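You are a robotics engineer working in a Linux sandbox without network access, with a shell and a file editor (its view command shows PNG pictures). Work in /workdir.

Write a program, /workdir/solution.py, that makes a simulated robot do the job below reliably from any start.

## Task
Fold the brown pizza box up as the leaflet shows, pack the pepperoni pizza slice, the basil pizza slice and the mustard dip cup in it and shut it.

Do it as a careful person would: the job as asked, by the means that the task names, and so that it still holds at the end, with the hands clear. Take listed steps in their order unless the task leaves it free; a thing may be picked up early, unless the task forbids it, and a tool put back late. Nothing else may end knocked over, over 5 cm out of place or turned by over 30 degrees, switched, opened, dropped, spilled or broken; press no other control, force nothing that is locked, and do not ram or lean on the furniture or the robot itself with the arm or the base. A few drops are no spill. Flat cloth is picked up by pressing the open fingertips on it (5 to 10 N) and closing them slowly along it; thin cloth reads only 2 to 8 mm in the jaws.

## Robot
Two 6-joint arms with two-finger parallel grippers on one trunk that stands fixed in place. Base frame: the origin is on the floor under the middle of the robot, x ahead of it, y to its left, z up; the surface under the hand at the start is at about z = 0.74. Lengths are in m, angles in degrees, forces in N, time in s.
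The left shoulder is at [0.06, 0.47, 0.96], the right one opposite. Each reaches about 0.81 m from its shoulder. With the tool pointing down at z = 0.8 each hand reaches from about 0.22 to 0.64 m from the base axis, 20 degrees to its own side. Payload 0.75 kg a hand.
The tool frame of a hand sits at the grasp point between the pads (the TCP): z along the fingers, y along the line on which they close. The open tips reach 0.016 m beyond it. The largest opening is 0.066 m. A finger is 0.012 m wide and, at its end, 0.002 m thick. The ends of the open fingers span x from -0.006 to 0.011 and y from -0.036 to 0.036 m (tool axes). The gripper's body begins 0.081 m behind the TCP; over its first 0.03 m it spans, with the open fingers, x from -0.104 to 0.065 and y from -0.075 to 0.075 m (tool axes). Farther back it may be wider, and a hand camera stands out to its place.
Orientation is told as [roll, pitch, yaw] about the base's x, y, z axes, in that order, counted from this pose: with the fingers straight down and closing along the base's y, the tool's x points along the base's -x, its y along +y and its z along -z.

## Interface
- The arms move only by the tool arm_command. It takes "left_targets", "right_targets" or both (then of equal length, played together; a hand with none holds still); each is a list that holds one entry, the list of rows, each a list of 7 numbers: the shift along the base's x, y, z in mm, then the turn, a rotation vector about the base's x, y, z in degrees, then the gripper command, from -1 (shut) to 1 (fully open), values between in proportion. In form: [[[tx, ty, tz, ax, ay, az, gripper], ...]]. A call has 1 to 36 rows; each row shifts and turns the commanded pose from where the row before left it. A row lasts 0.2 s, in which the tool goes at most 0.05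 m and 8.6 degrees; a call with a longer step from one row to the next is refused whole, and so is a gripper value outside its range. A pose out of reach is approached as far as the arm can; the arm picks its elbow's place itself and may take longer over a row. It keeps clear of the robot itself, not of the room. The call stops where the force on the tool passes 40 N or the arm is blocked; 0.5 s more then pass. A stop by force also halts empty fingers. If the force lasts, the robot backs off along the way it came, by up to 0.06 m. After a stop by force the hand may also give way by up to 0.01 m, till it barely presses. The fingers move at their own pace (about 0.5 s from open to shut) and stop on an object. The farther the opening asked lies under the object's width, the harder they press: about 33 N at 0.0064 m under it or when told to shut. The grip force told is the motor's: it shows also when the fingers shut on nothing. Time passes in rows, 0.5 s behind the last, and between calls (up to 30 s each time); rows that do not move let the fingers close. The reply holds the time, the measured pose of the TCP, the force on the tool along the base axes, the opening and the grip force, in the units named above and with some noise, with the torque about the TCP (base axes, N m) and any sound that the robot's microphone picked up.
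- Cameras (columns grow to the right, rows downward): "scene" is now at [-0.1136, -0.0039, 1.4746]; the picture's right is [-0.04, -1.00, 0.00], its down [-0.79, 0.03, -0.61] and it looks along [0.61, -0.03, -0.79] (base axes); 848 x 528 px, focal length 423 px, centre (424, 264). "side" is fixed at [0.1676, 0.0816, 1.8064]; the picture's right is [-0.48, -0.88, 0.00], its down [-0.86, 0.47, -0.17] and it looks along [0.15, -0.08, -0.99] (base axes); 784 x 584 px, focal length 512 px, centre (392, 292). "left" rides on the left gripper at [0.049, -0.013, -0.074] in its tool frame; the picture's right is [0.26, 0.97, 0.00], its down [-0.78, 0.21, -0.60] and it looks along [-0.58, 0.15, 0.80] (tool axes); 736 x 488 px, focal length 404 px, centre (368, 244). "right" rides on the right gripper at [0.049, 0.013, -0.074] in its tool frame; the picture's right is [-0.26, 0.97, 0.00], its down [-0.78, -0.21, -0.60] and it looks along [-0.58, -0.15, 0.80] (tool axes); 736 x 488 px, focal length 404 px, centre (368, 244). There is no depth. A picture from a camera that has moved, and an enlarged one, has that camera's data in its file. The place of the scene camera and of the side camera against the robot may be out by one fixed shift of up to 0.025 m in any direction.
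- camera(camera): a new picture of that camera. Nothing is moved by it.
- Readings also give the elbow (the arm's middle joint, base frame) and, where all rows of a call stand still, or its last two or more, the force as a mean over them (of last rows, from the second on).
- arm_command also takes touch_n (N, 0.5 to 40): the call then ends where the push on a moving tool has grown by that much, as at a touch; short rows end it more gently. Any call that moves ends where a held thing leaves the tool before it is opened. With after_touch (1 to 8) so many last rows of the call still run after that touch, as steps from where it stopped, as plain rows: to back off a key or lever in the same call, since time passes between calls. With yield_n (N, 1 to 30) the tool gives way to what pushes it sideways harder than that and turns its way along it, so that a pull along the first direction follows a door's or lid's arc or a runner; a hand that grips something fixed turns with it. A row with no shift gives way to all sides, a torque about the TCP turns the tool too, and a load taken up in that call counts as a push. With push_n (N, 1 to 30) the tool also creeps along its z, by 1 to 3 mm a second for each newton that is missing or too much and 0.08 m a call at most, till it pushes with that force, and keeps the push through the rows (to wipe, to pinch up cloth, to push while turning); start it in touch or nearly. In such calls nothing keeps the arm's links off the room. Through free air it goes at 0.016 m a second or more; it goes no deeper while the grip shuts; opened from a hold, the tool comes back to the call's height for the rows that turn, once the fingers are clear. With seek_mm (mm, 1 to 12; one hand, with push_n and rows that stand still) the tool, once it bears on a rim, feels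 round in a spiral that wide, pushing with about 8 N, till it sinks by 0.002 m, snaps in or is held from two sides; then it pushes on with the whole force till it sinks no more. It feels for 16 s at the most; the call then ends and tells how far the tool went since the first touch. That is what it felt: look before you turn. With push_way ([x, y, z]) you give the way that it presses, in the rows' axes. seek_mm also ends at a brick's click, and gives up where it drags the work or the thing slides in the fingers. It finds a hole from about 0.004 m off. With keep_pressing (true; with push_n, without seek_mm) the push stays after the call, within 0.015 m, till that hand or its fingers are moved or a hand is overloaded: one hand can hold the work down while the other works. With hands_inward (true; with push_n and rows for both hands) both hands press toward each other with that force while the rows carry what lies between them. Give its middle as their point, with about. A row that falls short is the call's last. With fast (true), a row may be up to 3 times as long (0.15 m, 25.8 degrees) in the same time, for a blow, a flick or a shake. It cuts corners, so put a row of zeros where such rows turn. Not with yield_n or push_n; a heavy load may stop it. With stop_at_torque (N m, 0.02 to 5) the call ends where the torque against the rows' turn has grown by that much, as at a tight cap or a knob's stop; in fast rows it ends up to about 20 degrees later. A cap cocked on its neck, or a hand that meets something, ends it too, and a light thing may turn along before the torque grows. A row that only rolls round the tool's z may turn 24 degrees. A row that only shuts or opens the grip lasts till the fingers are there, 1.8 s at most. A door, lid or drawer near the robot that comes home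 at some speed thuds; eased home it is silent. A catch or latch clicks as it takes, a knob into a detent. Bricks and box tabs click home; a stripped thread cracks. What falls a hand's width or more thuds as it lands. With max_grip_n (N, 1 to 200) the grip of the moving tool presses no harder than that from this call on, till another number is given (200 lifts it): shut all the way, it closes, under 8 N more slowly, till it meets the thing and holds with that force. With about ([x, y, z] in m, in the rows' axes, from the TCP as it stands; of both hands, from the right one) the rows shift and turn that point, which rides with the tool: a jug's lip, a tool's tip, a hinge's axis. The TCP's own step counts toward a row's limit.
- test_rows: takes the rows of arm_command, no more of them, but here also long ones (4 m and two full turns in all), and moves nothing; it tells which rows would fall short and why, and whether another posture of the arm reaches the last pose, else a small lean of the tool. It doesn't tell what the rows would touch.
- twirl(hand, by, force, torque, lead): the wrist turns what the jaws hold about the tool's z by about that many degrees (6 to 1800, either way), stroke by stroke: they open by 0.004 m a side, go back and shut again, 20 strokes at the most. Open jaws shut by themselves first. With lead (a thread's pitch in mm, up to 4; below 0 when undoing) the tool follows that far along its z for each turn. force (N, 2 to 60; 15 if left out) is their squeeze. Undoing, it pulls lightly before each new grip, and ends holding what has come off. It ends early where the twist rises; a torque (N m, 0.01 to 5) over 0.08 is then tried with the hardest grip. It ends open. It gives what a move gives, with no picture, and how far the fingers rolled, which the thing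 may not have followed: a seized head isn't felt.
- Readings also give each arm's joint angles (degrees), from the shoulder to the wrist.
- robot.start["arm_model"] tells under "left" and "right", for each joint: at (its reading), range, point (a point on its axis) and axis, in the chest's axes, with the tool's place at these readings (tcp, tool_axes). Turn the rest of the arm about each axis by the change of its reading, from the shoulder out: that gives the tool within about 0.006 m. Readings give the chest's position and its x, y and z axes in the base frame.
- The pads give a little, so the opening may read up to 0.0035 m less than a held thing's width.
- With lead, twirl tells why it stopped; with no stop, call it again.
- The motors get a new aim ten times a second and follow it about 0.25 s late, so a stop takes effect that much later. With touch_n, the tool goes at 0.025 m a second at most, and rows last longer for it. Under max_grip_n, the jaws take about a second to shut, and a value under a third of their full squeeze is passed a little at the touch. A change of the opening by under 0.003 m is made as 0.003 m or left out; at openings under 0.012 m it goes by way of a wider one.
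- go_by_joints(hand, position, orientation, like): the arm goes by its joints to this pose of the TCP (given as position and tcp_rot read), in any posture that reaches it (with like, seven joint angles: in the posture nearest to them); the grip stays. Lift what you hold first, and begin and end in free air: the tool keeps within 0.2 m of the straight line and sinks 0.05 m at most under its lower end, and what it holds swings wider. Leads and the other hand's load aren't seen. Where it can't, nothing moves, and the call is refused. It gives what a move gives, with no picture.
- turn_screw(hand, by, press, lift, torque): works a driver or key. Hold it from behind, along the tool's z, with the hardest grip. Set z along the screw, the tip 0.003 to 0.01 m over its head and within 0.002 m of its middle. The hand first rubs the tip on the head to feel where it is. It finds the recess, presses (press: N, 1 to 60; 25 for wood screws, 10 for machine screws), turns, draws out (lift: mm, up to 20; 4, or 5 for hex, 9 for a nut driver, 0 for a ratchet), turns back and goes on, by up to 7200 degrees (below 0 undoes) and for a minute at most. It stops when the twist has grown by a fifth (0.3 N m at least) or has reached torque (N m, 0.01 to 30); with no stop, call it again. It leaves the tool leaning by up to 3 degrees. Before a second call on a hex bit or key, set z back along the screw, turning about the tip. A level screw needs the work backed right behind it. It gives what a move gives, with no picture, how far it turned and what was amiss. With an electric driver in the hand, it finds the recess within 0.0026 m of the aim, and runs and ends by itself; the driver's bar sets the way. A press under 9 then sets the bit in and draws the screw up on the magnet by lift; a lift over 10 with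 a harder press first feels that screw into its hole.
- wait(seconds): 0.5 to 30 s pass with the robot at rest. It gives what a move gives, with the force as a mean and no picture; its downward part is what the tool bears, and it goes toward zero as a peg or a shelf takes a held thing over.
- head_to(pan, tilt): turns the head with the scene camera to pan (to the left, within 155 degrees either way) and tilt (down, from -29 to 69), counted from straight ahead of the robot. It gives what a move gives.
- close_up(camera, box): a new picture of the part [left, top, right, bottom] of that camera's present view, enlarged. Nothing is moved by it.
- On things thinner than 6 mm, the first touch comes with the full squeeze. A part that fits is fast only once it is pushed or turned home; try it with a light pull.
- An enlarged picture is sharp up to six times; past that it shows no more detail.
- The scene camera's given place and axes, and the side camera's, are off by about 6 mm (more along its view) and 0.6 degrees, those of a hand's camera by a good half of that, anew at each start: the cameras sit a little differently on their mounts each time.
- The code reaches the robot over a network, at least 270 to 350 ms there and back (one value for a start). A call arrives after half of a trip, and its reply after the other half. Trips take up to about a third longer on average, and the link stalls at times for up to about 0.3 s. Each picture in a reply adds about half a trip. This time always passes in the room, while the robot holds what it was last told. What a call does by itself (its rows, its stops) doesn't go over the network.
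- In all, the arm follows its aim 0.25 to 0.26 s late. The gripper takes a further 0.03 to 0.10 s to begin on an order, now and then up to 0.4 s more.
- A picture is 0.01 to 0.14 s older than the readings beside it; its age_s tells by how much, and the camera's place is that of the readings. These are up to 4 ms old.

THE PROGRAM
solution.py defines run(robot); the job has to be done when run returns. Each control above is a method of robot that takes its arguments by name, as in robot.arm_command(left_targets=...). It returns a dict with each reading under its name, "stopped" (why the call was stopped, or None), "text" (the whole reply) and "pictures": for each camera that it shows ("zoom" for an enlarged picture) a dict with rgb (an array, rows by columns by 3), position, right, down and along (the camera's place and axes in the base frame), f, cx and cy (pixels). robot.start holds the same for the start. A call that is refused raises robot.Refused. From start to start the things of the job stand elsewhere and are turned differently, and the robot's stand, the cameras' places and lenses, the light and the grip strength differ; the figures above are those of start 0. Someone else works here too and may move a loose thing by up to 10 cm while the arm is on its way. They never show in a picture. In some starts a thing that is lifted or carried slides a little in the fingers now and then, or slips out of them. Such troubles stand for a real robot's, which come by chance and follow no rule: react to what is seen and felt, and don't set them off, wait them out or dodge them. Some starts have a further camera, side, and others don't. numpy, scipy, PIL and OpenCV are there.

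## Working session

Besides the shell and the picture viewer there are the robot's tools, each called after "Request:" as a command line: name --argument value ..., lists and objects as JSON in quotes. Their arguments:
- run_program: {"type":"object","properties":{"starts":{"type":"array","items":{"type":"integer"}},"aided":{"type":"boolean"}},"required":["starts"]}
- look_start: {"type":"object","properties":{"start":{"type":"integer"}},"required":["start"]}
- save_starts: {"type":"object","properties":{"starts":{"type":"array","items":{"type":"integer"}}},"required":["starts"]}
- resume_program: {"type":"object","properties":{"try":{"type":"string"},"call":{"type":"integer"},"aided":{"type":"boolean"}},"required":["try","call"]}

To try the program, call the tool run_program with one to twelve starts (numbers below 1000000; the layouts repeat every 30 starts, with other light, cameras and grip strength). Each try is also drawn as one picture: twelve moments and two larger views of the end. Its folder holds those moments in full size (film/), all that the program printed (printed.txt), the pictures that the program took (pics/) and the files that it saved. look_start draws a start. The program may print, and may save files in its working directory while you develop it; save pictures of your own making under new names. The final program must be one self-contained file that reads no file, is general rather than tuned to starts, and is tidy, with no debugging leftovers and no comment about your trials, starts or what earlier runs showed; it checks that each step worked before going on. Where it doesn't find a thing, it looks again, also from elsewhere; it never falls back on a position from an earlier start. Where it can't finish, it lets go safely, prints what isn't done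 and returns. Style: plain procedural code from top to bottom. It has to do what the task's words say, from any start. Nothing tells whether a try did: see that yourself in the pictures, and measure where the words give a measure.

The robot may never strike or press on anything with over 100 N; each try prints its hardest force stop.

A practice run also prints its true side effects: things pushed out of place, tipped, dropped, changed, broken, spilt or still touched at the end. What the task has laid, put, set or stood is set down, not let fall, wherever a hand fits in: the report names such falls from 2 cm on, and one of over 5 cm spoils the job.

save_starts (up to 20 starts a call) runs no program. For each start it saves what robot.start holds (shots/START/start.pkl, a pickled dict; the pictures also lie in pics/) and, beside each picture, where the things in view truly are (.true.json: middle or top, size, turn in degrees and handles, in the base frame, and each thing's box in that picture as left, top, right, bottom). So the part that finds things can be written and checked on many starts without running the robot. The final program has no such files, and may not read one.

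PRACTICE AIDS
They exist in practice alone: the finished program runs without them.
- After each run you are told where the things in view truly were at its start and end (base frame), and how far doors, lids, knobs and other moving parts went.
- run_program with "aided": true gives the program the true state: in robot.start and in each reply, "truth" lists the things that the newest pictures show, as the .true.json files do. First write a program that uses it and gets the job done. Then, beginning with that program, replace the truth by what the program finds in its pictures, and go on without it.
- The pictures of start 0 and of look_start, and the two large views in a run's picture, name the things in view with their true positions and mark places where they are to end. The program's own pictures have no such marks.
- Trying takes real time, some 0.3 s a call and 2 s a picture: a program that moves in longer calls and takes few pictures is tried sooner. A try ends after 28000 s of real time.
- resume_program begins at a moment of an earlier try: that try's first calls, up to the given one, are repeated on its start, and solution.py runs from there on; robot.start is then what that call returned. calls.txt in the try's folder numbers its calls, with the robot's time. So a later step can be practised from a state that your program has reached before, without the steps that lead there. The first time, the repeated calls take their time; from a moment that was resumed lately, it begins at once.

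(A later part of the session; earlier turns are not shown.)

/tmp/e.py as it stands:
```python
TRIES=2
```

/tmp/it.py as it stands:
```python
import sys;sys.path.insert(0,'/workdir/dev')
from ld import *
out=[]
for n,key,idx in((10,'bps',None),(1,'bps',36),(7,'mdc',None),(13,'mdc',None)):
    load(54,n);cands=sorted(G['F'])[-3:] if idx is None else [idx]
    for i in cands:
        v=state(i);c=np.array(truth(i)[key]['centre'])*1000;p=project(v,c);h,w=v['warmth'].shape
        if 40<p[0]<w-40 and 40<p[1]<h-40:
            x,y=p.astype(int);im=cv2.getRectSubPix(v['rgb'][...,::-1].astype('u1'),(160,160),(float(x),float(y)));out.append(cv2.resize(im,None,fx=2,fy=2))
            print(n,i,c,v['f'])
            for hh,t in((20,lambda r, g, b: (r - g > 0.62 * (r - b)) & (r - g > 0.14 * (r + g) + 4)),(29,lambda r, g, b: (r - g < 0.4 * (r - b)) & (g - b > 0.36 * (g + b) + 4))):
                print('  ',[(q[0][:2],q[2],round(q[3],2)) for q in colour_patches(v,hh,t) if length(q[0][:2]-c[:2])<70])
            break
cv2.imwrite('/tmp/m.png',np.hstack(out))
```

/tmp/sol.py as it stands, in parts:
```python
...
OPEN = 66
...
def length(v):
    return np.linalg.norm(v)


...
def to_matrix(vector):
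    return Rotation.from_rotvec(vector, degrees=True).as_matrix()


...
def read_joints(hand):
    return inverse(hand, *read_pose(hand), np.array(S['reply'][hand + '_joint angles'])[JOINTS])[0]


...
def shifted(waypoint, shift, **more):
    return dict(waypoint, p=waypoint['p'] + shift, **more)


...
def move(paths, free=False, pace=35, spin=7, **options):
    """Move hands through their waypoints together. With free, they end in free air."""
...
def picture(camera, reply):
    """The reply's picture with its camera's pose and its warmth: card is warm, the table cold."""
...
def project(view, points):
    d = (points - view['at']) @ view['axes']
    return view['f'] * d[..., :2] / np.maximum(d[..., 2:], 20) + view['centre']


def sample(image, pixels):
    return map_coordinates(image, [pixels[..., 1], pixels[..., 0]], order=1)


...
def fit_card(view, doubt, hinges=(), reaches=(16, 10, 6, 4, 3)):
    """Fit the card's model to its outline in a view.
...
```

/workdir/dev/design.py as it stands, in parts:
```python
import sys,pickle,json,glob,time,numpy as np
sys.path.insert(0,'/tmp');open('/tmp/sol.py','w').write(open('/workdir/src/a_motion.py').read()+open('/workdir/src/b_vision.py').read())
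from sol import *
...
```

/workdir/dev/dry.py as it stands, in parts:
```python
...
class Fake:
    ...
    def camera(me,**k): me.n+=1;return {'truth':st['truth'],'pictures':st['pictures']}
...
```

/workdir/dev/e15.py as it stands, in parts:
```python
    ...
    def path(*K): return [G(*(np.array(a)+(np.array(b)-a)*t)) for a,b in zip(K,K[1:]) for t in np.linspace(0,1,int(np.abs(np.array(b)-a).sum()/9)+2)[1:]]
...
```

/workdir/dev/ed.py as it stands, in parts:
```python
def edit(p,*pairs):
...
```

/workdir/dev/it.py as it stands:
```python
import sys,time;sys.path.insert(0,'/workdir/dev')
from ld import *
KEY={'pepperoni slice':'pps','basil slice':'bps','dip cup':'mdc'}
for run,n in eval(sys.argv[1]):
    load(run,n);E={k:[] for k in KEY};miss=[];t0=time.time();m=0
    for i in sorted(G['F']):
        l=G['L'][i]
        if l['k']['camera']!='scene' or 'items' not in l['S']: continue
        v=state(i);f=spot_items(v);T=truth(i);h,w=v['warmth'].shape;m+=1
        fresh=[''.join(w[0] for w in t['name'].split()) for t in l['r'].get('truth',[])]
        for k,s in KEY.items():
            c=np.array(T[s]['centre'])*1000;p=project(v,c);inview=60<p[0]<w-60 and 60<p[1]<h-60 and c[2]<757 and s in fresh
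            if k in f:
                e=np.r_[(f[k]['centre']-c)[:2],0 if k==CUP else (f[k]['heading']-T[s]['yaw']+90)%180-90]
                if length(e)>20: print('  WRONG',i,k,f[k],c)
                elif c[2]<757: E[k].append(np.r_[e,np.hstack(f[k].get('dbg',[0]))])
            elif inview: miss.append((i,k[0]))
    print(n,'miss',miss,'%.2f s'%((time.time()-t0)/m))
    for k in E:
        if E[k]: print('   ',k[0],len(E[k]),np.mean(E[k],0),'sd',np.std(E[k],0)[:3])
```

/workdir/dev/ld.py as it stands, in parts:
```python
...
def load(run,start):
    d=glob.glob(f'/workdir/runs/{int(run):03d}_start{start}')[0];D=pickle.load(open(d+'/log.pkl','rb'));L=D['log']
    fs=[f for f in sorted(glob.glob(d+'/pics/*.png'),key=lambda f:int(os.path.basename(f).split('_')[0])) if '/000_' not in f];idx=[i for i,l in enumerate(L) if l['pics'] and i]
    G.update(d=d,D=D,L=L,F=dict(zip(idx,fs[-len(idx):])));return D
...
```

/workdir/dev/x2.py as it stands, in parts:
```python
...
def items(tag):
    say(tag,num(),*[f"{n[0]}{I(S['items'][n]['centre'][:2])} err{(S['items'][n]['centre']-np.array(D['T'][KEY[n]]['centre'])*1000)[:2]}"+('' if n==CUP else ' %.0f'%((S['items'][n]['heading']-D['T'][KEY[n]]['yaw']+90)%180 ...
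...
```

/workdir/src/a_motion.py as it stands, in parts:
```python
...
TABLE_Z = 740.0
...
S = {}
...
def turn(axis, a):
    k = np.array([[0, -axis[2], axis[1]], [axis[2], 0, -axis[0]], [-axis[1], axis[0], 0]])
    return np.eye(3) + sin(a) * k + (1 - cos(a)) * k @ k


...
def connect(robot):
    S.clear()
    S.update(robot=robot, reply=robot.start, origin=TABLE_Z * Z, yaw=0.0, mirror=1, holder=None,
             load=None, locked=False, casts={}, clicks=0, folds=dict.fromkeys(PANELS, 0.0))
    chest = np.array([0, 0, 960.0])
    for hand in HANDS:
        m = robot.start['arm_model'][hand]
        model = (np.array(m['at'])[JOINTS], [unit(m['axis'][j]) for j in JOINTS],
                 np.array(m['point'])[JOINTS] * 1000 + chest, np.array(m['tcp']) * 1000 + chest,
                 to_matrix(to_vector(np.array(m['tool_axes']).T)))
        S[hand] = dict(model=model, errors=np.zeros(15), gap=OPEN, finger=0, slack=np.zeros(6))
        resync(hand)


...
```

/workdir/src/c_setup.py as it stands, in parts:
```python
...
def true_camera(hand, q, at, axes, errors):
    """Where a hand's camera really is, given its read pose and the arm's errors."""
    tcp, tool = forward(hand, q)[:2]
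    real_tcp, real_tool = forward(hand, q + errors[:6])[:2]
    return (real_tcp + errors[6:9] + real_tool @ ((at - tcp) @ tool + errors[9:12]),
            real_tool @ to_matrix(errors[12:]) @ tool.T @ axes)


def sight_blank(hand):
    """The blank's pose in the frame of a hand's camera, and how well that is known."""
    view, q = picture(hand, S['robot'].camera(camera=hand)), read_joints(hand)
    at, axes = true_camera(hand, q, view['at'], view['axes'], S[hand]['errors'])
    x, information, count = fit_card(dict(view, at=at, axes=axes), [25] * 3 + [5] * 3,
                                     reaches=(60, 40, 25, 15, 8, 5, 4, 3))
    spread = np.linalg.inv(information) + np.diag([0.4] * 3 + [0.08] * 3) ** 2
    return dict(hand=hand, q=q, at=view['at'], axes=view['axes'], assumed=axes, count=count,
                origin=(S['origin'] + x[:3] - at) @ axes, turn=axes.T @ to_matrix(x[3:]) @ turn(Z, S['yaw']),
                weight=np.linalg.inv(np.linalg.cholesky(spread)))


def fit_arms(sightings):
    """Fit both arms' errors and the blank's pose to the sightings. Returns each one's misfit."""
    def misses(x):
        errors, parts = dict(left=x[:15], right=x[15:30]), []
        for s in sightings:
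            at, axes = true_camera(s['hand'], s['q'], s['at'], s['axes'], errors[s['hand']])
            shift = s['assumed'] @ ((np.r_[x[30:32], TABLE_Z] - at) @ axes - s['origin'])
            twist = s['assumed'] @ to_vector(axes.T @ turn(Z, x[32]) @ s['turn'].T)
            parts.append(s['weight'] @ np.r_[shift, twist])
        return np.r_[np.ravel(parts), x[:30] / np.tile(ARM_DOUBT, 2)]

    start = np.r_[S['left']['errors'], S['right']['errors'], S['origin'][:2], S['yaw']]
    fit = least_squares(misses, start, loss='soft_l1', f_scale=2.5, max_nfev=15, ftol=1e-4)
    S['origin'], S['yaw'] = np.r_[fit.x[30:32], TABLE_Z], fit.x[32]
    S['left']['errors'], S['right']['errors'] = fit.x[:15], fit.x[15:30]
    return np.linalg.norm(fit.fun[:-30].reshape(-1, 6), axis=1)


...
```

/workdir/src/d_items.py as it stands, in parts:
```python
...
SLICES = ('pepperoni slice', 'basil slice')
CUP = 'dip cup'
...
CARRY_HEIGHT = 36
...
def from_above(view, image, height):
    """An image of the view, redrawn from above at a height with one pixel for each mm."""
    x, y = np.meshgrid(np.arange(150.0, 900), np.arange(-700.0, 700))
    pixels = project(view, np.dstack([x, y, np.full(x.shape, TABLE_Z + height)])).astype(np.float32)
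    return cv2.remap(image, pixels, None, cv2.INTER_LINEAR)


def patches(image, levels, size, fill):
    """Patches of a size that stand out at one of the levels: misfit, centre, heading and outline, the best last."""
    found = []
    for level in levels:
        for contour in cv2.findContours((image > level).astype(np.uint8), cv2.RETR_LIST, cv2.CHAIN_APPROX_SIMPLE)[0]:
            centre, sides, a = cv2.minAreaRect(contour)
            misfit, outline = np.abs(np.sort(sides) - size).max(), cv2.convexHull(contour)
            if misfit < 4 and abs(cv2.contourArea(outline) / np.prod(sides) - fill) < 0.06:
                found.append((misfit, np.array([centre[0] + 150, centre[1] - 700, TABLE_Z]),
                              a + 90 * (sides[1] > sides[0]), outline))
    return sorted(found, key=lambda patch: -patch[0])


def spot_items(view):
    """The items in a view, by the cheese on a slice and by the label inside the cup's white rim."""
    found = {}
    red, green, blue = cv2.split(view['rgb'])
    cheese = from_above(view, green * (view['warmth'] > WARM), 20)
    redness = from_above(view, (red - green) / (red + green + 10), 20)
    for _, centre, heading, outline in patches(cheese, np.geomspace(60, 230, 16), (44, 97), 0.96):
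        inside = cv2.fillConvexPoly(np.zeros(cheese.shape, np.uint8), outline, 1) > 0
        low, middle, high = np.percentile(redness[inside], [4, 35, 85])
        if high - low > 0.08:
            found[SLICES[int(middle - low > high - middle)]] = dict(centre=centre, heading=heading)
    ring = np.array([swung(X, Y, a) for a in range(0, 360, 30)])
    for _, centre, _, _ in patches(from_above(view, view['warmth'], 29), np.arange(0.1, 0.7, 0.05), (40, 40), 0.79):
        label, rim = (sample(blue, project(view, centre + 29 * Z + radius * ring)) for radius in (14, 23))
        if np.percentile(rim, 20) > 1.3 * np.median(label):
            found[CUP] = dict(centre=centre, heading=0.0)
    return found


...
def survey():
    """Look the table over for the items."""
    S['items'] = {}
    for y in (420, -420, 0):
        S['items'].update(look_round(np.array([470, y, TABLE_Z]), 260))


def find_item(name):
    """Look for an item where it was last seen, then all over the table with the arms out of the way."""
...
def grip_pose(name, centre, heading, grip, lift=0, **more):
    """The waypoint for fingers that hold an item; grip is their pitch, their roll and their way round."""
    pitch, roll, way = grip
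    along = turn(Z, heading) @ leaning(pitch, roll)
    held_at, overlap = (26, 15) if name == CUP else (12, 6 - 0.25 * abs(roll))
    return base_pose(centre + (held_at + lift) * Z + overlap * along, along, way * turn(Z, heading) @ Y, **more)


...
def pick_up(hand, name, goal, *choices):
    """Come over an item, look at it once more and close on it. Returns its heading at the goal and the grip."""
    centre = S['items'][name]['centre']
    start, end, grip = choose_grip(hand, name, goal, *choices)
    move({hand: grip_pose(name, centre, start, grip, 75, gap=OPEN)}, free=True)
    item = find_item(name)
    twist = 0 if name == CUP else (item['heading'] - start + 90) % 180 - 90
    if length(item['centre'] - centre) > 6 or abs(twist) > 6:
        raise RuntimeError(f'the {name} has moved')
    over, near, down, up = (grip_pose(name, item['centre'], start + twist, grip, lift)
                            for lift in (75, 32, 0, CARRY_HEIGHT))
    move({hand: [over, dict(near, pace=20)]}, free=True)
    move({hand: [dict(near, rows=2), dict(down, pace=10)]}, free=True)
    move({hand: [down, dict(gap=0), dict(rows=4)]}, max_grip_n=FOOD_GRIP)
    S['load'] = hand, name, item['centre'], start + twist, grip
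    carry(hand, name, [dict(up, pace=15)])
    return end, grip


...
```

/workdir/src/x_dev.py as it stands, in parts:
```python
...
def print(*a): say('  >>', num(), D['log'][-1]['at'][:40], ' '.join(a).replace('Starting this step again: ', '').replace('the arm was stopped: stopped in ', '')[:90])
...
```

View /tmp/m.png

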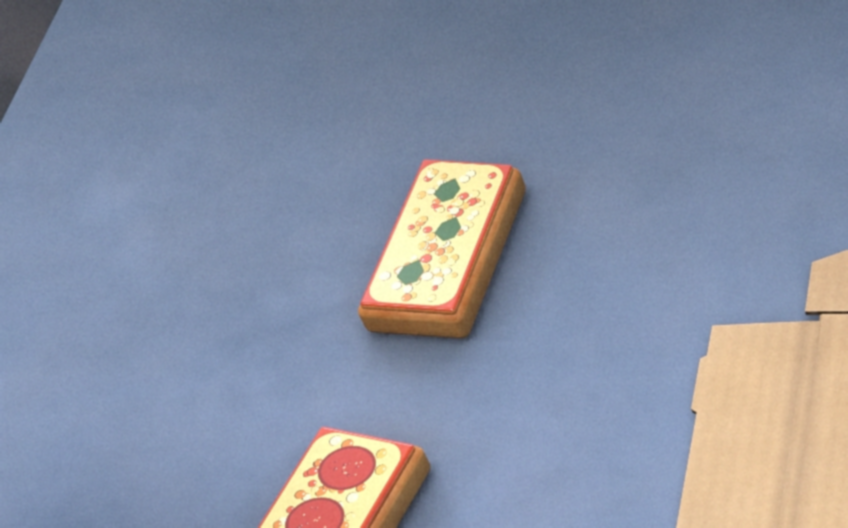

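```bash
cd /workdir && python3 - <<'E'
import sys; sys.path.insert(0,'dev'); from ed import edit
edit('d_items.py',(("    redness = from_above(view, (red - green)","    ring = np.array("),"""    redness = (red - green) / (red + green + 10)
    middle = np.array([(x, y, 0) for x in range(-42, 43) for y in range(-13, 14)])
    for centre, heading in patches(cheese, np.geomspace(60, 230, 16), (44, 97), 0.96):
        pixels = project(view, centre + 20 * Z + middle @ turn(Z, heading).T)
        topping, brightness = sample(redness, pixels), sample(green, pixels)
        topping -= np.median(topping[brightness >= np.percentile(brightness, 80)])
        sausage, leaves = (topping > 0.12).mean(), (topping < -0.04).mean()
        if sausage > 0.3 or leaves > 0.06:
            found[SLICES[int(sausage <= 0.3)]] = dict(centre=centre, heading=heading, dbg=[sausage, leaves])
"""),
("for _, centre, _, _ in patches(","for centre, _ in patches("),
("""            misfit, outline = np.abs(np.sort(sides) - size).max(), cv2.convexHull(contour)
            if misfit < 4 and abs(cv2.contourArea(outline) / np.prod(sides) - fill) < 0.06:
                found.append((misfit, np.array([centre[0] + 150, centre[1] - 700, TABLE_Z]),
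                              a + 90 * (sides[1] > sides[0]), outline))
    return sorted(found, key=lambda patch: -patch[0])
""","""            misfit = np.abs(np.sort(sides) - size).max()
            if misfit < 4 and abs(cv2.contourArea(cv2.convexHull(contour)) / np.prod(sides) - fill) < 0.06:
                found.append((misfit, np.array([centre[0] + 150, centre[1] - 700, TABLE_Z]),
                              a + 90 * (sides[1] > sides[0])))
    return [patch[1:] for patch in sorted(found, key=lambda patch: -patch[0])]
"""),
("Patches of a size that stand out at one of the levels: misfit, centre, heading and outline, the best last.","The centres and headings of patches of a size that stand out at one of the levels, the best last."),
("    S['items'] = {}\n    for y in (420","    for y in (420"))
edit('a_motion.py',("load=None, locked=False, casts={},","load=None, locked=False, items={}, casts={},"))
E
sed -i "s/if 'items' not in l\['S'\]/if 'table edge' not in l['S']/; s/or 'items' not in l\['S'\]/or 'table edge' not in l['S']/" dev/it.py
sed -i "s/if E\[k\]: print.*/if E[k]: print('   ',k[0],len(E[k]),np.mean(E[k],0)[:3],'sd',np.std(E[k],0)[:3],np.min(E[k],0)[3:],np.max(E[k],0)[3:])/" dev/it.py
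nproc; for a in "(68,0),(68,2)" "(68,4),(68,5)" "(68,7),(68,8)" "(63,1),(63,3)" "(63,6),(63,13)" "(63,18),(56,11),(54,10)"; do (python3 dev/it.py "[$a]" > "/tmp/it_$a.txt" 2>&1 &) ; sleep 1; done; sleep 100; cat /tmp/it_\(*.txt | cut -c1-200
```

```text
2
0 miss [] 0.42 s
    p 11 [-0.33 -1.56 -0.3 ] sd [0.08 0.18 0.21] [0.63 0.  ] [0.68 0.04]
    b 13 [-0.6  -1.26  0.1 ] sd [0.05 0.08 0.11] [0.02 0.18] [0.05 0.34]
    d 6 [-0.33  0.17  0.  ] sd [0.24 0.47 0.  ] [0.] [0.]
2 miss [(432, 'p'), (432, 'b'), (433, 'p'), (433, 'b')] 0.50 s
    p 25 [-2.98  1.73  0.49] sd [3.28 1.21 0.46] [0.65 0.  ] [0.68 0.  ]
    b 18 [-3.79  3.25  0.6 ] sd [2.86 1.09 0.36] [0.02 0.18] [0.05 0.2 ]
    d 20 [-3.59  3.96  0.  ] sd [4.86 1.53 0.  ] [0.] [0.]
7 miss [] 0.48 s
    p 10 [-0.67  0.11  0.17] sd [0.06 0.04 0.07] [0.6 0. ] [0.64 0.  ]
    b 7 [-0.51  1.7   0.53] sd [0.13 0.08 0.34] [0.   0.16] [0.03 0.17]
    d 9 [2.89 2.22 0.  ] sd [2.08 1.46 0.  ] [0.] [0.]
8 miss [(374, 'd'), (440, 'p'), (440, 'b'), (441, 'p'), (441, 'b')] 0.50 s
    p 23 [-0.21 -2.81  0.56] sd [1.14 0.85 0.46] [0.61 0.  ] [0.65 0.  ]
    b 24 [-0.48 -2.03  0.18] sd [1.23 0.25 0.38] [0.   0.18] [0.03 0.19]
    d 17 [-1.15 -2.53  0.  ] sd [0.64 0.85 0.  ] [0.] [0.]
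```

```bash
sleep 120; pgrep -f dev/it.py | wc -l; cat /tmp/it_\(68,4* /tmp/it_\(63* | cut -c1-130
```

```text
0
4 miss [(434, 'p'), (434, 'b'), (435, 'p'), (435, 'b')] 0.50 s
    p 28 [-3.73 -0.73  0.11] sd [1.61 0.79 0.1 ] [0.55 0.  ] [0.67 0.  ]
    b 22 [-3.55 -0.51 -0.06] sd [1.57 0.12 0.08] [0.02 0.18] [0.04 0.19]
    d 14 [-4.14  0.5   0.  ] sd [1.36 0.8  0.  ] [0.] [0.]
5 miss [(107, 'p'), (108, 'p'), (374, 'p'), (378, 'p'), (381, 'p')] 0.41 s
    p 3 [-5.37 -5.   -0.63] sd [0.03 0.02 0.09] [0.66 0.  ] [0.69 0.  ]
    b 18 [-5.9  -7.32 -0.31] sd [0.63 0.28 0.25] [0.01 0.13] [0.08 0.18]
    d 4 [-14.  -5.   0.] sd [0. 0. 0.] [0.] [0.]
1 miss [(402, 'p'), (402, 'b'), (403, 'p'), (403, 'b'), (405, 'p'), (405, 'b'), (417, 'p'), (417, 'b')] 0.48 s
    p 27 [-6.24 -0.61  0.06] sd [0.82 0.52 0.07] [0.61 0.  ] [0.66 0.02]
    b 29 [-7.32 -1.    0.12] sd [1.13 0.63 0.12] [0.02 0.18] [0.05 0.19]
    d 14 [-7.   -0.43  0.  ] sd [0.  0.9 0. ] [0.] [0.]
3 miss [(460, 'p'), (460, 'b')] 0.43 s
    p 30 [ 0.6  -0.22  0.  ] sd [0.95 1.04 0.25] [0.57 0.  ] [0.67 0.  ]
    b 23 [0.18 0.01 0.22] sd [1.16 0.85 0.52] [0.   0.17] [0.06 0.18]
    d 21 [-1.  1.  0.] sd [0. 0. 0.] [0.] [0.]
18 miss [(464, 'p'), (464, 'b')] 0.50 s
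    p 27 [-2.39  6.74  1.13] sd [4.45 0.83 0.14] [0.63 0.  ] [0.67 0.  ]
    b 27 [-5.77  6.59  1.02] sd [5.14 2.3  0.33] [0.   0.17] [0.05 0.2 ]
    d 23 [0.17 6.15 0.  ] sd [7.77 2.75 0.  ] [0.] [0.]
11 miss [(408, 'p'), (408, 'b')] 0.38 s
    p 20 [-1.29 -4.91 -0.31] sd [1.12 0.6  0.51] [0.6 0. ] [0.7 0. ]
    b 21 [-0.95 -6.34 -0.56] sd [1.09 1.44 0.21] [0.   0.18] [0.05 0.19]
    d 18 [-2.78 -5.11  0.  ] sd [3.26 1.6  0.  ] [0.] [0.]
10 miss [] 0.17 s
    p 8 [ 3.86 -1.97  0.06] sd [0.71 0.11 0.1 ] [0.57 0.  ] [0.64 0.  ]
    b 10 [ 2.55 -2.96  0.12] sd [0.02 0.04 0.03] [0.   0.16] [0.   0.17]
    d 5 [-2.  0.  0.] sd [0. 0. 0.] [0.] [0.]
  WRONG 151 basil slice {'centre': array([ 446.75, -157.79,  740.  ]), 'heading': 1.6365771293640137, 'dbg': [np.float64(0.0), np.
6 miss [(439, 'p'), (439, 'b')] 0.49 s
    p 26 [ 5.85 -9.52 -0.65] sd [4.82 0.84 0.53] [0.6 0. ] [0.69 0.  ]
    b 24 [ 5.54 -8.7  -0.91] sd [5.18 2.22 0.31] [0.   0.17] [0.05 0.19]
    d 21 [-1.   -8.12  0.  ] sd [0.   0.21 0.  ] [0.] [0.]
13 miss [(339, 'd'), (414, 'p'), (414, 'b')] 0.40 s
    p 26 [-1.39 -2.44 -0.71] sd [0.44 0.11 0.34] [0.6 0. ] [0.69 0.  ]
    b 25 [-1.97 -2.12 -0.33] sd [0.52 0.63 0.49] [0.   0.16] [0.03 0.17]
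    d 21 [-2.33 -2.21  0.  ] sd [1.26 1.14 0.  ] [0.] [0.]
```

```bash
cd /workdir && python3 - <<'E'
import sys; sys.path.insert(0,'dev'); from ed import edit
edit('d_items.py',(("    middle = np.array([(x, y, 0) for x in range(-42","    ring = np.array("),"""    grid = np.array([[(x, y, 20) for x in range(-42, 43)] for y in (-24, 24, *range(-13, 14))])
    for centre, heading in patches(cheese, np.geomspace(60, 230, 16), (44, 97), 0.96):
        pixels = project(view, centre + grid @ turn(Z, heading).T)
        colour, brightness = sample(redness, pixels), sample(green, pixels)
        colour -= np.median(colour[brightness >= np.percentile(brightness, 80)])
        sauce, sausage, leaves = np.median(colour[:2]), (colour[2:] > 0.12).mean(), (colour[2:] < -0.04).mean()
        if sauce > 0.08 and (sausage > 0.3 or leaves > 0.06):
            found[SLICES[int(sausage <= 0.3)]] = dict(centre=centre, heading=heading, dbg=[sauce, sausage, leaves])
"""),("by the cheese on a slice and by","by a slice's cheese, sauce and topping and by"))
E
python3 dev/it.py "[(63,6),(68,5)]" | cut -c1-130 &
python3 - <<'E'
import pickle,glob,numpy as np
res={'slice':[],'cup':[]}
for d in sorted(glob.glob('/workdir/runs/0[56][3-8]_start*')):
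    try: L=pickle.load(open(d+'/log.pkl','rb'))['log']
    except Exception: continue
    for i,e in enumerate(L):
        if e['name']=='arm_command' and e['k'].get('max_grip_n',9)<5:
            a={t['name']:t for t in L[i-2]['r'].get('truth',[])};b={t['name']:t for t in e['r'].get('truth',[])}
            ds=[(np.linalg.norm(np.subtract(b[n]['centre'],a[n]['centre']))*1000,n) for n in a if n in b and ('slice' in n or 'cup' in n)]
            if ds:
                m,n=max(ds);res[n.split()[-1]].append((round(m,1),d[-10:].split('/')[-1],i))
for k,v in res.items(): print(k,len(v),np.percentile([x[0] for x in v],[50,75,90]),sorted(v)[-8:])
E
wait
```

```text
slice 80 [2.  2.8 4.1] [(np.float64(4.1), '054_start1', 89), (np.float64(5.7), '054_start8', 44), (np.float64(5.7), '056_start3', 95), (np.float64(5.8), '54_start10', 44), (np.float64(6.1), '063_start6', 395), (np.float64(6.3), '55_start18', 87), (np.float64(34.7), '054_start7', 54), (np.float64(39.3), '068_start8', 55)]
cup 52 [1.4 2.2 3.2] [(np.float64(3.2), '056_start0', 73), (np.float64(3.2), '056_start0', 373), (np.float64(3.2), '063_start1', 377), (np.float64(3.2), '068_start2', 407), (np.float64(3.2), '63_start18', 117), (np.float64(3.3), '56_start11', 81), (np.float64(4.1), '063_start6', 414), (np.float64(13.5), '054_start1', 64)]
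6 miss [(54, 'p'), (55, 'b'), (58, 'p'), (60, 'p'), (82, 'p'), (83, 'p'), (84, 'b'), (86, 'b'), (108, 'b'), (110, 'b'), (111, 'b')
    p 15 [ 7.64 -8.93 -0.92] sd [1.67 0.31 0.41] [0.09 0.6  0.  ] [0.16 0.67 0.01]
    b 14 [ 7.52 -8.81 -0.92] sd [3.15 1.89 0.36] [0.08 0.   0.17] [0.18 0.05 0.19]
    d 21 [-1.   -8.12  0.  ] sd [0.   0.21 0.  ] [0.] [0.]
5 miss [(52, 'b'), (107, 'p'), (108, 'p'), (374, 'p'), (378, 'p'), (381, 'p')] 0.17 s
    p 3 [-5.37 -5.   -0.63] sd [0.03 0.02 0.09] [0.12 0.66 0.  ] [0.13 0.69 0.  ]
    b 17 [-5.85 -7.3  -0.27] sd [0.56 0.29 0.25] [0.09 0.01 0.13] [0.14 0.08 0.16]
    d 4 [-14.  -5.   0.] sd [0. 0. 0.] [0.] [0.]
```

```bash
cd /workdir && python3 - <<'E'
import sys; sys.path.insert(0,'dev'); from ed import edit
edit('d_items.py',("for y in (-24, 24, *range(-13, 14))])","for y in range(-25, 26)])"),
("""        sauce, sausage, leaves = np.median(colour[:2]), (colour[2:] > 0.12).mean(), (colour[2:] < -0.04).mean()
        if sauce > 0.08 and""","""        sauce = np.median(colour[[0, 1, 2, -3, -2, -1]], 1).max()
        sausage, leaves = (colour[12:-12] > 0.12).mean(), (colour[12:-12] < -0.04).mean()
        if sauce > 0.06 and"""),
(("    move({hand: grip_pose(name, centre, start, grip, 75, gap=OPEN)}, free=True)","    move({hand: [dict(near, rows=2)"),"""    over, near = (grip_pose(name, centre, start, grip, lift, gap=OPEN) for lift in (75, 32))
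    move({hand: [over, shifted(near, near['axes'][:, 0] * [28, 28, 0], pace=20), dict(rows=2)]}, free=True)
    item = spot_items(hand_view(hand)).get(name)
    if not item:
        move({hand: over}, free=True)
        item = find_item(name)
    twist = 0 if name == CUP else (item['heading'] - start + 90) % 180 - 90
    if length(item['centre'] - centre) > 15 or abs(twist) > 8:
        raise RuntimeError(f'the {name} has moved')
    near, down, up = (grip_pose(name, item['centre'], start + twist, grip, lift) for lift in (32, 0, CARRY_HEIGHT))
    move({hand: dict(near, pace=15)}, free=True)
"""))
edit('c_setup.py',(("def sight_blank(hand):","def fit_arms"),'''def hand_view(hand):
    """A picture from a hand, with its camera's true pose and, under read, the pose that the robot tells."""
    view = picture(hand, S['robot'].camera(camera=hand))
    read = hand, read_joints(hand), view['at'], view['axes']
    at, axes = true_camera(*read, S[hand]['errors'])
    return dict(view, at=at, axes=axes, read=read)


def sight_blank(hand):
    """The blank's pose in the frame of a hand's camera, and how well that is known."""
    view = hand_view(hand)
    x, information, count = fit_card(view, [25] * 3 + [5] * 3, reaches=(60, 40, 25, 15, 8, 5, 4, 3))
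    spread = np.linalg.inv(information) + np.diag([0.4] * 3 + [0.08] * 3) ** 2
    return dict(read=view['read'], assumed=view['axes'], count=count, weight=np.linalg.inv(np.linalg.cholesky(spread)),
                origin=(S['origin'] + x[:3] - view['at']) @ view['axes'],
                turn=view['axes'].T @ to_matrix(x[3:]) @ turn(Z, S['yaw']))


'''),
("true_camera(s['hand'], s['q'], s['at'], s['axes'], errors[s['hand']])","true_camera(*s['read'], errors[s['read'][0]])"))
E
grep -n -A24 "^def pick_up" src/d_items.py; python3 dev/it.py "[(63,6),(68,5)]" | cut -c1-130
```

```text
120:def pick_up(hand, name, goal, *choices):
121-    """Come over an item, look at it once more and close on it. Returns its heading at the goal and the grip."""
122-    centre = S['items'][name]['centre']
123-    start, end, grip = choose_grip(hand, name, goal, *choices)
124-    over, near = (grip_pose(name, centre, start, grip, lift, gap=OPEN) for lift in (75, 32))
125-    move({hand: [over, shifted(near, near['axes'][:, 0] * [28, 28, 0], pace=20), dict(rows=2)]}, free=True)
126-    item = spot_items(hand_view(hand)).get(name)
127-    if not item:
128-        move({hand: over}, free=True)
129-        item = find_item(name)
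130-    twist = 0 if name == CUP else (item['heading'] - start + 90) % 180 - 90
131-    if length(item['centre'] - centre) > 15 or abs(twist) > 8:
132-        raise RuntimeError(f'the {name} has moved')
133-    near, down, up = (grip_pose(name, item['centre'], start + twist, grip, lift) for lift in (32, 0, CARRY_HEIGHT))
134-    move({hand: dict(near, pace=15)}, free=True)
135-    move({hand: [dict(near, rows=2), dict(down, pace=10)]}, free=True)
136-    move({hand: [down, dict(gap=0), dict(rows=4)]}, max_grip_n=FOOD_GRIP)
137-    S['load'] = hand, name, item['centre'], start + twist, grip
138-    carry(hand, name, [dict(up, pace=15)])
139-    return end, grip
140-
141-
142-def carry(hand, name, waypoints, **options):
143-    move({hand: waypoints}, free=True, **options)
144-    if not holds_item(hand):
6 miss [(439, 'p'), (439, 'b')] 0.18 s
    p 26 [ 5.85 -9.52 -0.65] sd [4.82 0.84 0.53] [0.23 0.6  0.  ] [0.3  0.69 0.  ]
    b 24 [ 5.54 -8.7  -0.91] sd [5.18 2.22 0.31] [0.21 0.   0.18] [0.31 0.05 0.19]
    d 21 [-1.   -8.12  0.  ] sd [0.   0.21 0.  ] [0.] [0.]
5 miss [(107, 'p'), (108, 'p'), (374, 'p'), (378, 'p'), (381, 'p')] 0.17 s
    p 3 [-5.37 -5.   -0.63] sd [0.03 0.02 0.09] [0.31 0.68 0.  ] [0.37 0.69 0.  ]
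    b 18 [-5.9  -7.32 -0.31] sd [0.63 0.28 0.25] [0.21 0.01 0.13] [0.35 0.08 0.19]
    d 4 [-14.  -5.   0.] sd [0. 0. 0.] [0.] [0.]
```

```bash
cd /workdir && python3 - <<'E'
import sys; sys.path.insert(0,'dev'); from ed import edit
edit('d_items.py',("if sauce > 0.06 and","if sauce > 0.1 and"),(", dbg=[sauce, sausage, leaves])",")"),("- centre) > 15 or abs(twist) > 8:","- centre) > 30 or abs(twist) > 15:"))
E
./mk /tmp/e.py; python3 -m pyflakes solution.py 2>/dev/null | head
```

```text
(no output)
```

Request:
run_program --starts '[5,7,9,10,12,14]' --aided true

```text
start 5: the program ran to its end; ended at 1105 s after 445 calls; force stops 0; side effects: none; picture: runs/069_start5/film.png
truly, at the start (base frame, m): brown pizza box middle [0.443, 0.088, 0.741], turned -174.0 degrees; pepperoni pizza slice middle [0.387, 0.403, 0.75], turned 167.0 degrees; brown pizza box inside top [0.444, 0.087, 0.743], turned -174.0 degrees; basil pizza slice middle [0.606, 0.325, 0.75], turned -5.0 degrees; mustard dip cup middle [0.544, -0.426, 0.754], turned -41.0 degrees; brown pizza box right lid wing middle [0.362, -0.166, 0.741], turned to 0.0 degrees (shut 90.0, open 0.0); brown pizza box lid middle [0.469, -0.151, 0.741], turned to 0.0 degrees (shut 90.0, open 0.0); brown pizza box right back ear middle [0.339, -0.046, 0.741], turned to 0.0 degrees (shut 90.0, open 0.0); brown pizza box back wall middle [0.457, -0.034, 0.741], turned to -0.0 degrees (shut 90.0, open 0.0); brown pizza box right front ear middle [0.313, 0.2, 0.741], turned to -0.0 degrees (shut 90.0, open 0.0); brown pizza box inner wall middle [0.424, 0.265, 0.741], turned to 0.0 degrees (shut 90.0, open 0.0); brown pizza box wall top middle [0.427, 0.238, 0.741], turned to -0.0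 degrees (shut 90.0, open 0.0); brown pizza box front wall middle [0.43, 0.211, 0.741], turned to -0.0 degrees (shut 90.0, open 0.0); brown pizza box lid flap middle [0.481, -0.264, 0.741], turned to 0.0 degrees (shut 90.0, open 0.0); brown pizza box left lid wing middle [0.577, -0.143, 0.741], turned to 0.0 degrees (shut 90.0, open 0.0); brown pizza box right side middle [0.326, 0.076, 0.741], turned to 0.0 degrees (shut 90.0, open 0.0)
truly, at the end (base frame, m): brown pizza box middle [0.381, 0.02, 0.741], turned 179.0 degrees; pepperoni pizza slice middle [0.418, 0.047, 0.753], turned 90.0 degrees; brown pizza box inside top [0.381, 0.018, 0.743], turned 179.0 degrees; basil pizza slice middle [0.35, 0.044, 0.753], turned -91.0 degrees; mustard dip cup middle [0.381, -0.037, 0.757], turned -42.0 degrees; brown pizza box wall top middle [0.382, 0.116, 0.79], turned to 88.7 degrees (shut 90.0, open 0.0)
truly, parts that move: brown pizza box right lid wing turns from 90 (shut) to 0 (open) degrees: 0 at the start, -0.1 to 148 on the way, 88.2 at the end; brown pizza box lid turns from 90 (shut) to 0 (open) degrees: 0 at the start, 0 to 92.8 on the way, 92.8 at the end; brown pizza box right back ear turns from 90 (shut) to 0 (open) degrees: 0 at the start, -49.9 to 162.5 on the way, 89.6 at the end; brown pizza box back wall turns from 90 (shut) to 0 (open) degrees: -0 at the start, -0 to 90.5 on the way, 89.5 at the end; brown pizza box right front ear turns from 90 (shut) to 0 (open) degrees: -0 at the start, -50 to 161.3 on the way, 89.6 at the end; brown pizza box inner wall turns from 90 (shut) to 0 (open) degrees: 0 at the start, -1.3 to 101 on the way, 90.5 at the end; brown pizza box wall top turns from 90 (shut) to 0 (open) degrees: -0 at the start, -0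 to 98.1 on the way, 88.7 at the end; brown pizza box front wall turns from 90 (shut) to 0 (open) degrees: -0 at the start, -0 to 90.5 on the way, 89.4 at the end

start 7: the program ran to its end; ended at 1095 s after 438 calls; force stops 0; side effects: none; picture: runs/069_start7/film.png
truly, at the start (base frame, m): brown pizza box middle [0.465, 0.116, 0.741], turned 167.0 degrees; pepperoni pizza slice middle [0.421, 0.442, 0.75], turned -107.0 degrees; brown pizza box inside top [0.464, 0.114, 0.743], turned 167.0 degrees; basil pizza slice middle [0.681, 0.48, 0.75], turned -128.0 degrees; mustard dip cup middle [0.501, -0.364, 0.754], turned 20.0 degrees; brown pizza box right front ear middle [0.378, 0.264, 0.741], turned to -0.0 degrees (shut 90.0, open 0.0); brown pizza box inner wall middle [0.505, 0.289, 0.741], turned to 0.0 degrees (shut 90.0, open 0.0); brown pizza box wall top middle [0.499, 0.262, 0.741], turned to -0.0 degrees (shut 90.0, open 0.0); brown pizza box front wall middle [0.492, 0.236, 0.741], turned to -0.0 degrees (shut 90.0, open 0.0); brown pizza box right side middle [0.35, 0.142, 0.741], turned to 0.0 degrees (shut 90.0, open 0.0); brown pizza box left front ear middle [0.608, 0.211, 0.741], turned to -0.0 degrees (shut 90.0, open 0.0); brown pizza box left side middle [0.58, 0.089, 0.741], turned to 0.0 degrees (shut 90.0, open 0.0); brown pizza box lid flap middle [0.385, -0.23, 0.741], turned to 0.0 degrees (shut 90.0, open 0.0); brown pizza box right back ear middle [0.322, 0.022, 0.741], turned to 0.0 degrees (shut 90.0, open 0.0)
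truly, at the end (base frame, m): brown pizza box middle [0.373, 0.016, 0.741], turned -180.0 degrees; pepperoni pizza slice middle [0.407, 0.043, 0.753], turned -89.0 degrees; brown pizza box inside top [0.373, 0.014, 0.743], turned -180.0 degrees; basil pizza slice middle [0.338, 0.037, 0.753], turned -90.0 degrees; mustard dip cup middle [0.372, -0.041, 0.757], turned 21.0 degrees; brown pizza box wall top middle [0.372, 0.112, 0.79], turned to 89.5 degrees (shut 90.0, open 0.0)
truly, parts that move: brown pizza box right front ear turns from 90 (shut) to 0 (open) degrees: -0 at the start, -50.3 to 162.8 on the way, 89.6 at the end; brown pizza box inner wall turns from 90 (shut) to 0 (open) degrees: 0 at the start, -1.2 to 100.8 on the way, 89.6 at the end; brown pizza box wall top turns from 90 (shut) to 0 (open) degrees: -0 at the start, -0 to 98 on the way, 89.5 at the end; brown pizza box front wall turns from 90 (shut) to 0 (open) degrees: -0 at the start, -0 to 90.5 on the way, 89.4 at the end; brown pizza box right side turns from 90 (shut) to 0 (open) degrees: 0 at the start, 0 to 152.1 on the way, 90 at the end; brown pizza box left front ear turns from 90 (shut) to 0 (open) degrees: -0 at the start, -71.1 to 162.1 on the way, 89.6 at the end; brown pizza box left side turns from 90 (shut) to 0 (open) degrees: 0 at the start, 0 to 158.4 on the way, 90 at the end; brown pizza box lid flap turns from 90 (shut) to 0 (open) degrees: 0 at the start, -24 to 127.5 on the way, 86.8 at the end

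start 9: the program ran to its end; ended at 1092 s after 454 calls; force stops 0; side effects: none; picture: runs/069_start9/film.png
truly, at the start (base frame, m): brown pizza box middle [0.435, 0.095, 0.741], turned -179.0 degrees; pepperoni pizza slice middle [0.401, 0.391, 0.75], turned 125.0 degrees; brown pizza box inside top [0.435, 0.093, 0.743], turned -179.0 degrees; basil pizza slice middle [0.641, 0.388, 0.75], turned 27.0 degrees; mustard dip cup middle [0.394, -0.335, 0.754], turned -127.0 degrees; brown pizza box right back ear middle [0.319, -0.03, 0.741], turned to 0.0 degrees (shut 90.0, open 0.0); brown pizza box right lid wing middle [0.331, -0.152, 0.741], turned to 0.0 degrees (shut 90.0, open 0.0); brown pizza box right front ear middle [0.314, 0.217, 0.741], turned to -0.0 degrees (shut 90.0, open 0.0); brown pizza box inner wall middle [0.431, 0.272, 0.741], turned to 0.0 degrees (shut 90.0, open 0.0); brown pizza box wall top middle [0.432, 0.245, 0.741], turned to -0.0 degrees (shut 90.0, open 0.0); brown pizza box right side middle [0.317, 0.092, 0.741], turned to 0.0 degrees (shut 90.0, open 0.0); brown pizza box back wall middle [0.437, -0.029, 0.741], turned to -0.0 degrees (shut 90.0, open 0.0); brown pizza box front wall middle [0.432, 0.218, 0.741], turned to -0.0 degrees (shut 90.0, open 0.0); brown pizza box lid middle [0.439, -0.147, 0.741], turned to 0.0 degrees (shut 90.0, open 0.0); brown pizza box lid flap middle [0.442, -0.26, 0.741], turned to 0.0 degrees (shut 90.0, open 0.0); brown pizza box left front ear middle [0.55, 0.222, 0.741], turned to -0.0 degrees (shut 90.0, open 0.0)
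truly, at the end (base frame, m): brown pizza box middle [0.365, 0.016, 0.741], turned -180.0 degrees; pepperoni pizza slice middle [0.4, 0.043, 0.753], turned 91.0 degrees; brown pizza box inside top [0.365, 0.014, 0.743], turned -180.0 degrees; basil pizza slice middle [0.33, 0.041, 0.753], turned -90.0 degrees; mustard dip cup middle [0.365, -0.041, 0.757], turned -127.0 degrees; brown pizza box wall top middle [0.365, 0.112, 0.79], turned to 89.3 degrees (shut 90.0, open 0.0)
truly, parts that move: brown pizza box right back ear turns from 90 (shut) to 0 (open) degrees: 0 at the start, -50.7 to 162.9 on the way, 89.7 at the end; brown pizza box right lid wing turns from 90 (shut) to 0 (open) degrees: 0 at the start, 0 to 147.2 on the way, 87.8 at the end; brown pizza box right front ear turns from 90 (shut) to 0 (open) degrees: -0 at the start, -50.7 to 162.1 on the way, 89.6 at the end; brown pizza box inner wall turns from 90 (shut) to 0 (open) degrees: 0 at the start, -1.2 to 103.2 on the way, 89.8 at the end; brown pizza box wall top turns from 90 (shut) to 0 (open) degrees: -0 at the start, -0 to 98.2 on the way, 89.3 at the end; brown pizza box right side turns from 90 (shut) to 0 (open) degrees: 0 at the start, 0 to 152.2 on the way, 89.9 at the end; brown pizza box back wall turns from 90 (shut) to 0 (open) degrees: -0 at the start, -0 to 90.5 on the way, 90.2 at the end; brown pizza box front wall turns from 90 (shut) to 0 (open) degrees: -0 at the start, -0 to 90.5 on the way, 89.4 at the end

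start 10: the program ran to its end; ended at 1111 s after 452 calls; force stops 0; side effects: none; picture: runs/069_start10/film.png
truly, at the start (base frame, m): brown pizza box middle [0.399, 0.018, 0.741], turned 165.0 degrees; pepperoni pizza slice middle [0.467, 0.389, 0.75], turned -121.0 degrees; brown pizza box inside top [0.399, 0.016, 0.743], turned 165.0 degrees; basil pizza slice middle [0.63, 0.337, 0.75], turned -136.0 degrees; mustard dip cup middle [0.509, -0.44, 0.754], turned 101.0 degrees; brown pizza box right front ear middle [0.319, 0.17, 0.741], turned to -0.0 degrees (shut 90.0, open 0.0); brown pizza box wall top middle [0.439, 0.163, 0.741], turned to -0.0 degrees (shut 90.0, open 0.0); brown pizza box front wall middle [0.432, 0.137, 0.741], turned to -0.0 degrees (shut 90.0, open 0.0); brown pizza box inner wall middle [0.447, 0.189, 0.741], turned to 0.0 degrees (shut 90.0, open 0.0); brown pizza box right side middle [0.285, 0.049, 0.741], turned to 0.0 degrees (shut 90.0, open 0.0); brown pizza box left front ear middle [0.546, 0.107, 0.741], turned to -0.0 degrees (shut 90.0, open 0.0); brown pizza box right back ear middle [0.253, -0.069, 0.741], turned to 0.0 degrees (shut 90.0, open 0.0); brown pizza box right lid wing middle [0.23, -0.189, 0.741], turned to 0.0 degrees (shut 90.0, open 0.0); brown pizza box back wall middle [0.366, -0.101, 0.741], turned to -0.0 degrees (shut 90.0, open 0.0); brown pizza box left side middle [0.513, -0.014, 0.741], turned to 0.0 degrees (shut 90.0, open 0.0); brown pizza box lid middle [0.335, -0.215, 0.741], turned to 0.0 degrees (shut 90.0, open 0.0)
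truly, at the end (base frame, m): brown pizza box middle [0.37, 0.021, 0.741], turned -179.0 degrees; pepperoni pizza slice middle [0.405, 0.045, 0.753], turned -89.0 degrees; brown pizza box inside top [0.37, 0.02, 0.743], turned -179.0 degrees; basil pizza slice middle [0.337, 0.038, 0.753], turned -90.0 degrees; mustard dip cup middle [0.369, -0.037, 0.757], turned 101.0 degrees; brown pizza box wall top middle [0.368, 0.117, 0.79], turned to 90.5 degrees (shut 90.0, open 0.0)
truly, parts that move: brown pizza box right front ear turns from 90 (shut) to 0 (open) degrees: -0 at the start, -53.8 to 162.5 on the way, 89.6 at the end; brown pizza box wall top turns from 90 (shut) to 0 (open) degrees: -0 at the start, -0 to 98.3 on the way, 90.5 at the end; brown pizza box front wall turns from 90 (shut) to 0 (open) degrees: -0 at the start, -0 to 90.5 on the way, 89.4 at the end; brown pizza box inner wall turns from 90 (shut) to 0 (open) degrees: 0 at the start, -1.5 to 101.9 on the way, 88.6 at the end; brown pizza box right side turns from 90 (shut) to 0 (open) degrees: 0 at the start, 0 to 153.1 on the way, 89.9 at the end; brown pizza box left front ear turns from 90 (shut) to 0 (open) degrees: -0 at the start, -70.4 to 163.3 on the way, 89.6 at the end; brown pizza box right back ear turns from 90 (shut) to 0 (open) degrees: 0 at the start, -53.8 to 160.9 on the way, 89.6 at the end; brown pizza box right lid wing turns from 90 (shut) to 0 (open) degrees: 0 at the start, 0 to 145.7 on the way, 87.8 at the end

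start 12: the program ran to its end; ended at 1126 s after 465 calls; force stops 0; side effects: none; picture: runs/069_start12/film.png
truly, at the start (base frame, m): brown pizza box middle [0.412, 0.076, 0.741], turned 156.0 degrees; pepperoni pizza slice middle [0.344, 0.397, 0.75], turned -96.0 degrees; brown pizza box inside top [0.411, 0.074, 0.743], turned 156.0 degrees; basil pizza slice middle [0.596, 0.326, 0.75], turned -58.0 degrees; mustard dip cup middle [0.346, -0.407, 0.754], turned 28.0 degrees; brown pizza box back wall middle [0.363, -0.037, 0.741], turned to -0.0 degrees (shut 90.0, open 0.0); brown pizza box right back ear middle [0.255, 0.011, 0.741], turned to 0.0 degrees (shut 90.0, open 0.0); brown pizza box lid middle [0.315, -0.145, 0.741], turned to 0.0 degrees (shut 90.0, open 0.0); brown pizza box left back ear middle [0.471, -0.084, 0.741], turned to 0.0 degrees (shut 90.0, open 0.0); brown pizza box right lid wing middle [0.215, -0.105, 0.741], turned to 0.0 degrees (shut 90.0, open 0.0); brown pizza box left lid wing middle [0.413, -0.192, 0.741], turned to 0.0 degrees (shut 90.0, open 0.0); brown pizza box right side middle [0.304, 0.123, 0.741], turned to 0.0 degrees (shut 90.0, open 0.0); brown pizza box right front ear middle [0.354, 0.237, 0.741], turned to -0.0 degrees (shut 90.0, open 0.0); brown pizza box left side middle [0.52, 0.028, 0.741], turned to 0.0 degrees (shut 90.0, open 0.0); brown pizza box front wall middle [0.461, 0.189, 0.741], turned to -0.0 degrees (shut 90.0, open 0.0); brown pizza box wall top middle [0.472, 0.214, 0.741], turned to -0.0 degrees (shut 90.0, open 0.0)
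truly, at the end (base frame, m): brown pizza box middle [0.37, 0.02, 0.741], turned 179.0 degrees; pepperoni pizza slice middle [0.403, 0.044, 0.753], turned -91.0 degrees; brown pizza box inside top [0.37, 0.018, 0.743], turned 179.0 degrees; basil pizza slice middle [0.339, 0.044, 0.753], turned -91.0 degrees; mustard dip cup middle [0.369, -0.04, 0.757], turned 25.0 degrees; brown pizza box wall top middle [0.372, 0.116, 0.79], turned to 89.1 degrees (shut 90.0, open 0.0)
truly, parts that move: brown pizza box back wall turns from 90 (shut) to 0 (open) degrees: -0 at the start, -0 to 90.5 on the way, 90.1 at the end; brown pizza box right back ear turns from 90 (shut) to 0 (open) degrees: 0 at the start, -54.8 to 160.8 on the way, 89.6 at the end; brown pizza box lid turns from 90 (shut) to 0 (open) degrees: 0 at the start, 0 to 91.6 on the way, 91.6 at the end; brown pizza box left back ear turns from 90 (shut) to 0 (open) degrees: 0 at the start, -71.5 to 161.7 on the way, 89.6 at the end; brown pizza box right lid wing turns from 90 (shut) to 0 (open) degrees: 0 at the start, 0 to 145.7 on the way, 87.8 at the end; brown pizza box left lid wing turns from 90 (shut) to 0 (open) degrees: 0 at the start, 0 to 146.8 on the way, 87.8 at the end; brown pizza box right side turns from 90 (shut) to 0 (open) degrees: 0 at the start, 0 to 153.4 on the way, 90 at the end; brown pizza box right front ear turns from 90 (shut) to 0 (open) degrees: -0 at the start, -54.8 to 160.9 on the way, 89.6 at the end

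start 14: the program ran to its end; ended at 1082 s after 429 calls; force stops 0; side effects: none; picture: runs/069_start14/film.png
truly, at the start (base frame, m): brown pizza box middle [0.443, 0.121, 0.741], turned 169.0 degrees; pepperoni pizza slice middle [0.498, 0.504, 0.75], turned -166.0 degrees; brown pizza box inside top [0.443, 0.119, 0.743], turned 169.0 degrees; basil pizza slice middle [0.528, 0.36, 0.75], turned 162.0 degrees; mustard dip cup middle [0.533, -0.383, 0.754], turned 8.0 degrees; brown pizza box right lid wing middle [0.291, -0.099, 0.741], turned to 0.0 degrees (shut 90.0, open 0.0); brown pizza box right back ear middle [0.304, 0.023, 0.741], turned to 0.0 degrees (shut 90.0, open 0.0); brown pizza box lid middle [0.398, -0.116, 0.741], turned to 0.0 degrees (shut 90.0, open 0.0); brown pizza box back wall middle [0.42, 0.0, 0.741], turned to -0.0 degrees (shut 90.0, open 0.0); brown pizza box right front ear middle [0.35, 0.266, 0.741], turned to -0.0 degrees (shut 90.0, open 0.0); brown pizza box left lid wing middle [0.503, -0.139, 0.741], turned to 0.0 degrees (shut 90.0, open 0.0); brown pizza box lid flap middle [0.376, -0.227, 0.741], turned to 0.0 degrees (shut 90.0, open 0.0); brown pizza box right side middle [0.327, 0.143, 0.741], turned to 0.0 degrees (shut 90.0, open 0.0); brown pizza box left back ear middle [0.536, -0.022, 0.741], turned to 0.0 degrees (shut 90.0, open 0.0); brown pizza box wall top middle [0.471, 0.269, 0.741], turned to -0.0 degrees (shut 90.0, open 0.0); brown pizza box inner wall middle [0.476, 0.295, 0.741], turned to 0.0 degrees (shut 90.0, open 0.0)
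truly, at the end (base frame, m): brown pizza box middle [0.368, 0.017, 0.741], turned 179.0 degrees; pepperoni pizza slice middle [0.402, 0.038, 0.753], turned 89.0 degrees; brown pizza box inside top [0.368, 0.015, 0.743], turned 179.0 degrees; mustard dip cup middle [0.368, -0.039, 0.757], turned 9.0 degrees; brown pizza box wall top middle [0.369, 0.113, 0.79], turned to 90.2 degrees (shut 90.0, open 0.0)
truly, parts that move: brown pizza box right lid wing turns from 90 (shut) to 0 (open) degrees: 0 at the start, 0 to 147.3 on the way, 87.9 at the end; brown pizza box right back ear turns from 90 (shut) to 0 (open) degrees: 0 at the start, -60.8 to 160.6 on the way, 89.6 at the end; brown pizza box lid turns from 90 (shut) to 0 (open) degrees: 0 at the start, 0 to 92.5 on the way, 92.5 at the end; brown pizza box back wall turns from 90 (shut) to 0 (open) degrees: -0 at the start, -0 to 90.5 on the way, 89.9 at the end; brown pizza box right front ear turns from 90 (shut) to 0 (open) degrees: -0 at the start, -60.9 to 162.6 on the way, 89.6 at the end; brown pizza box left lid wing turns from 90 (shut) to 0 (open) degrees: 0 at the start, 0 to 146.5 on the way, 87.8 at the end; brown pizza box lid flap turns from 90 (shut) to 0 (open) degrees: 0 at the start, -24.6 to 126.7 on the way, 87.6 at the end; brown pizza box right side turns from 90 (shut) to 0 (open) degrees: 0 at the start, 0 to 155.2 on the way, 90.4 at the end
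```

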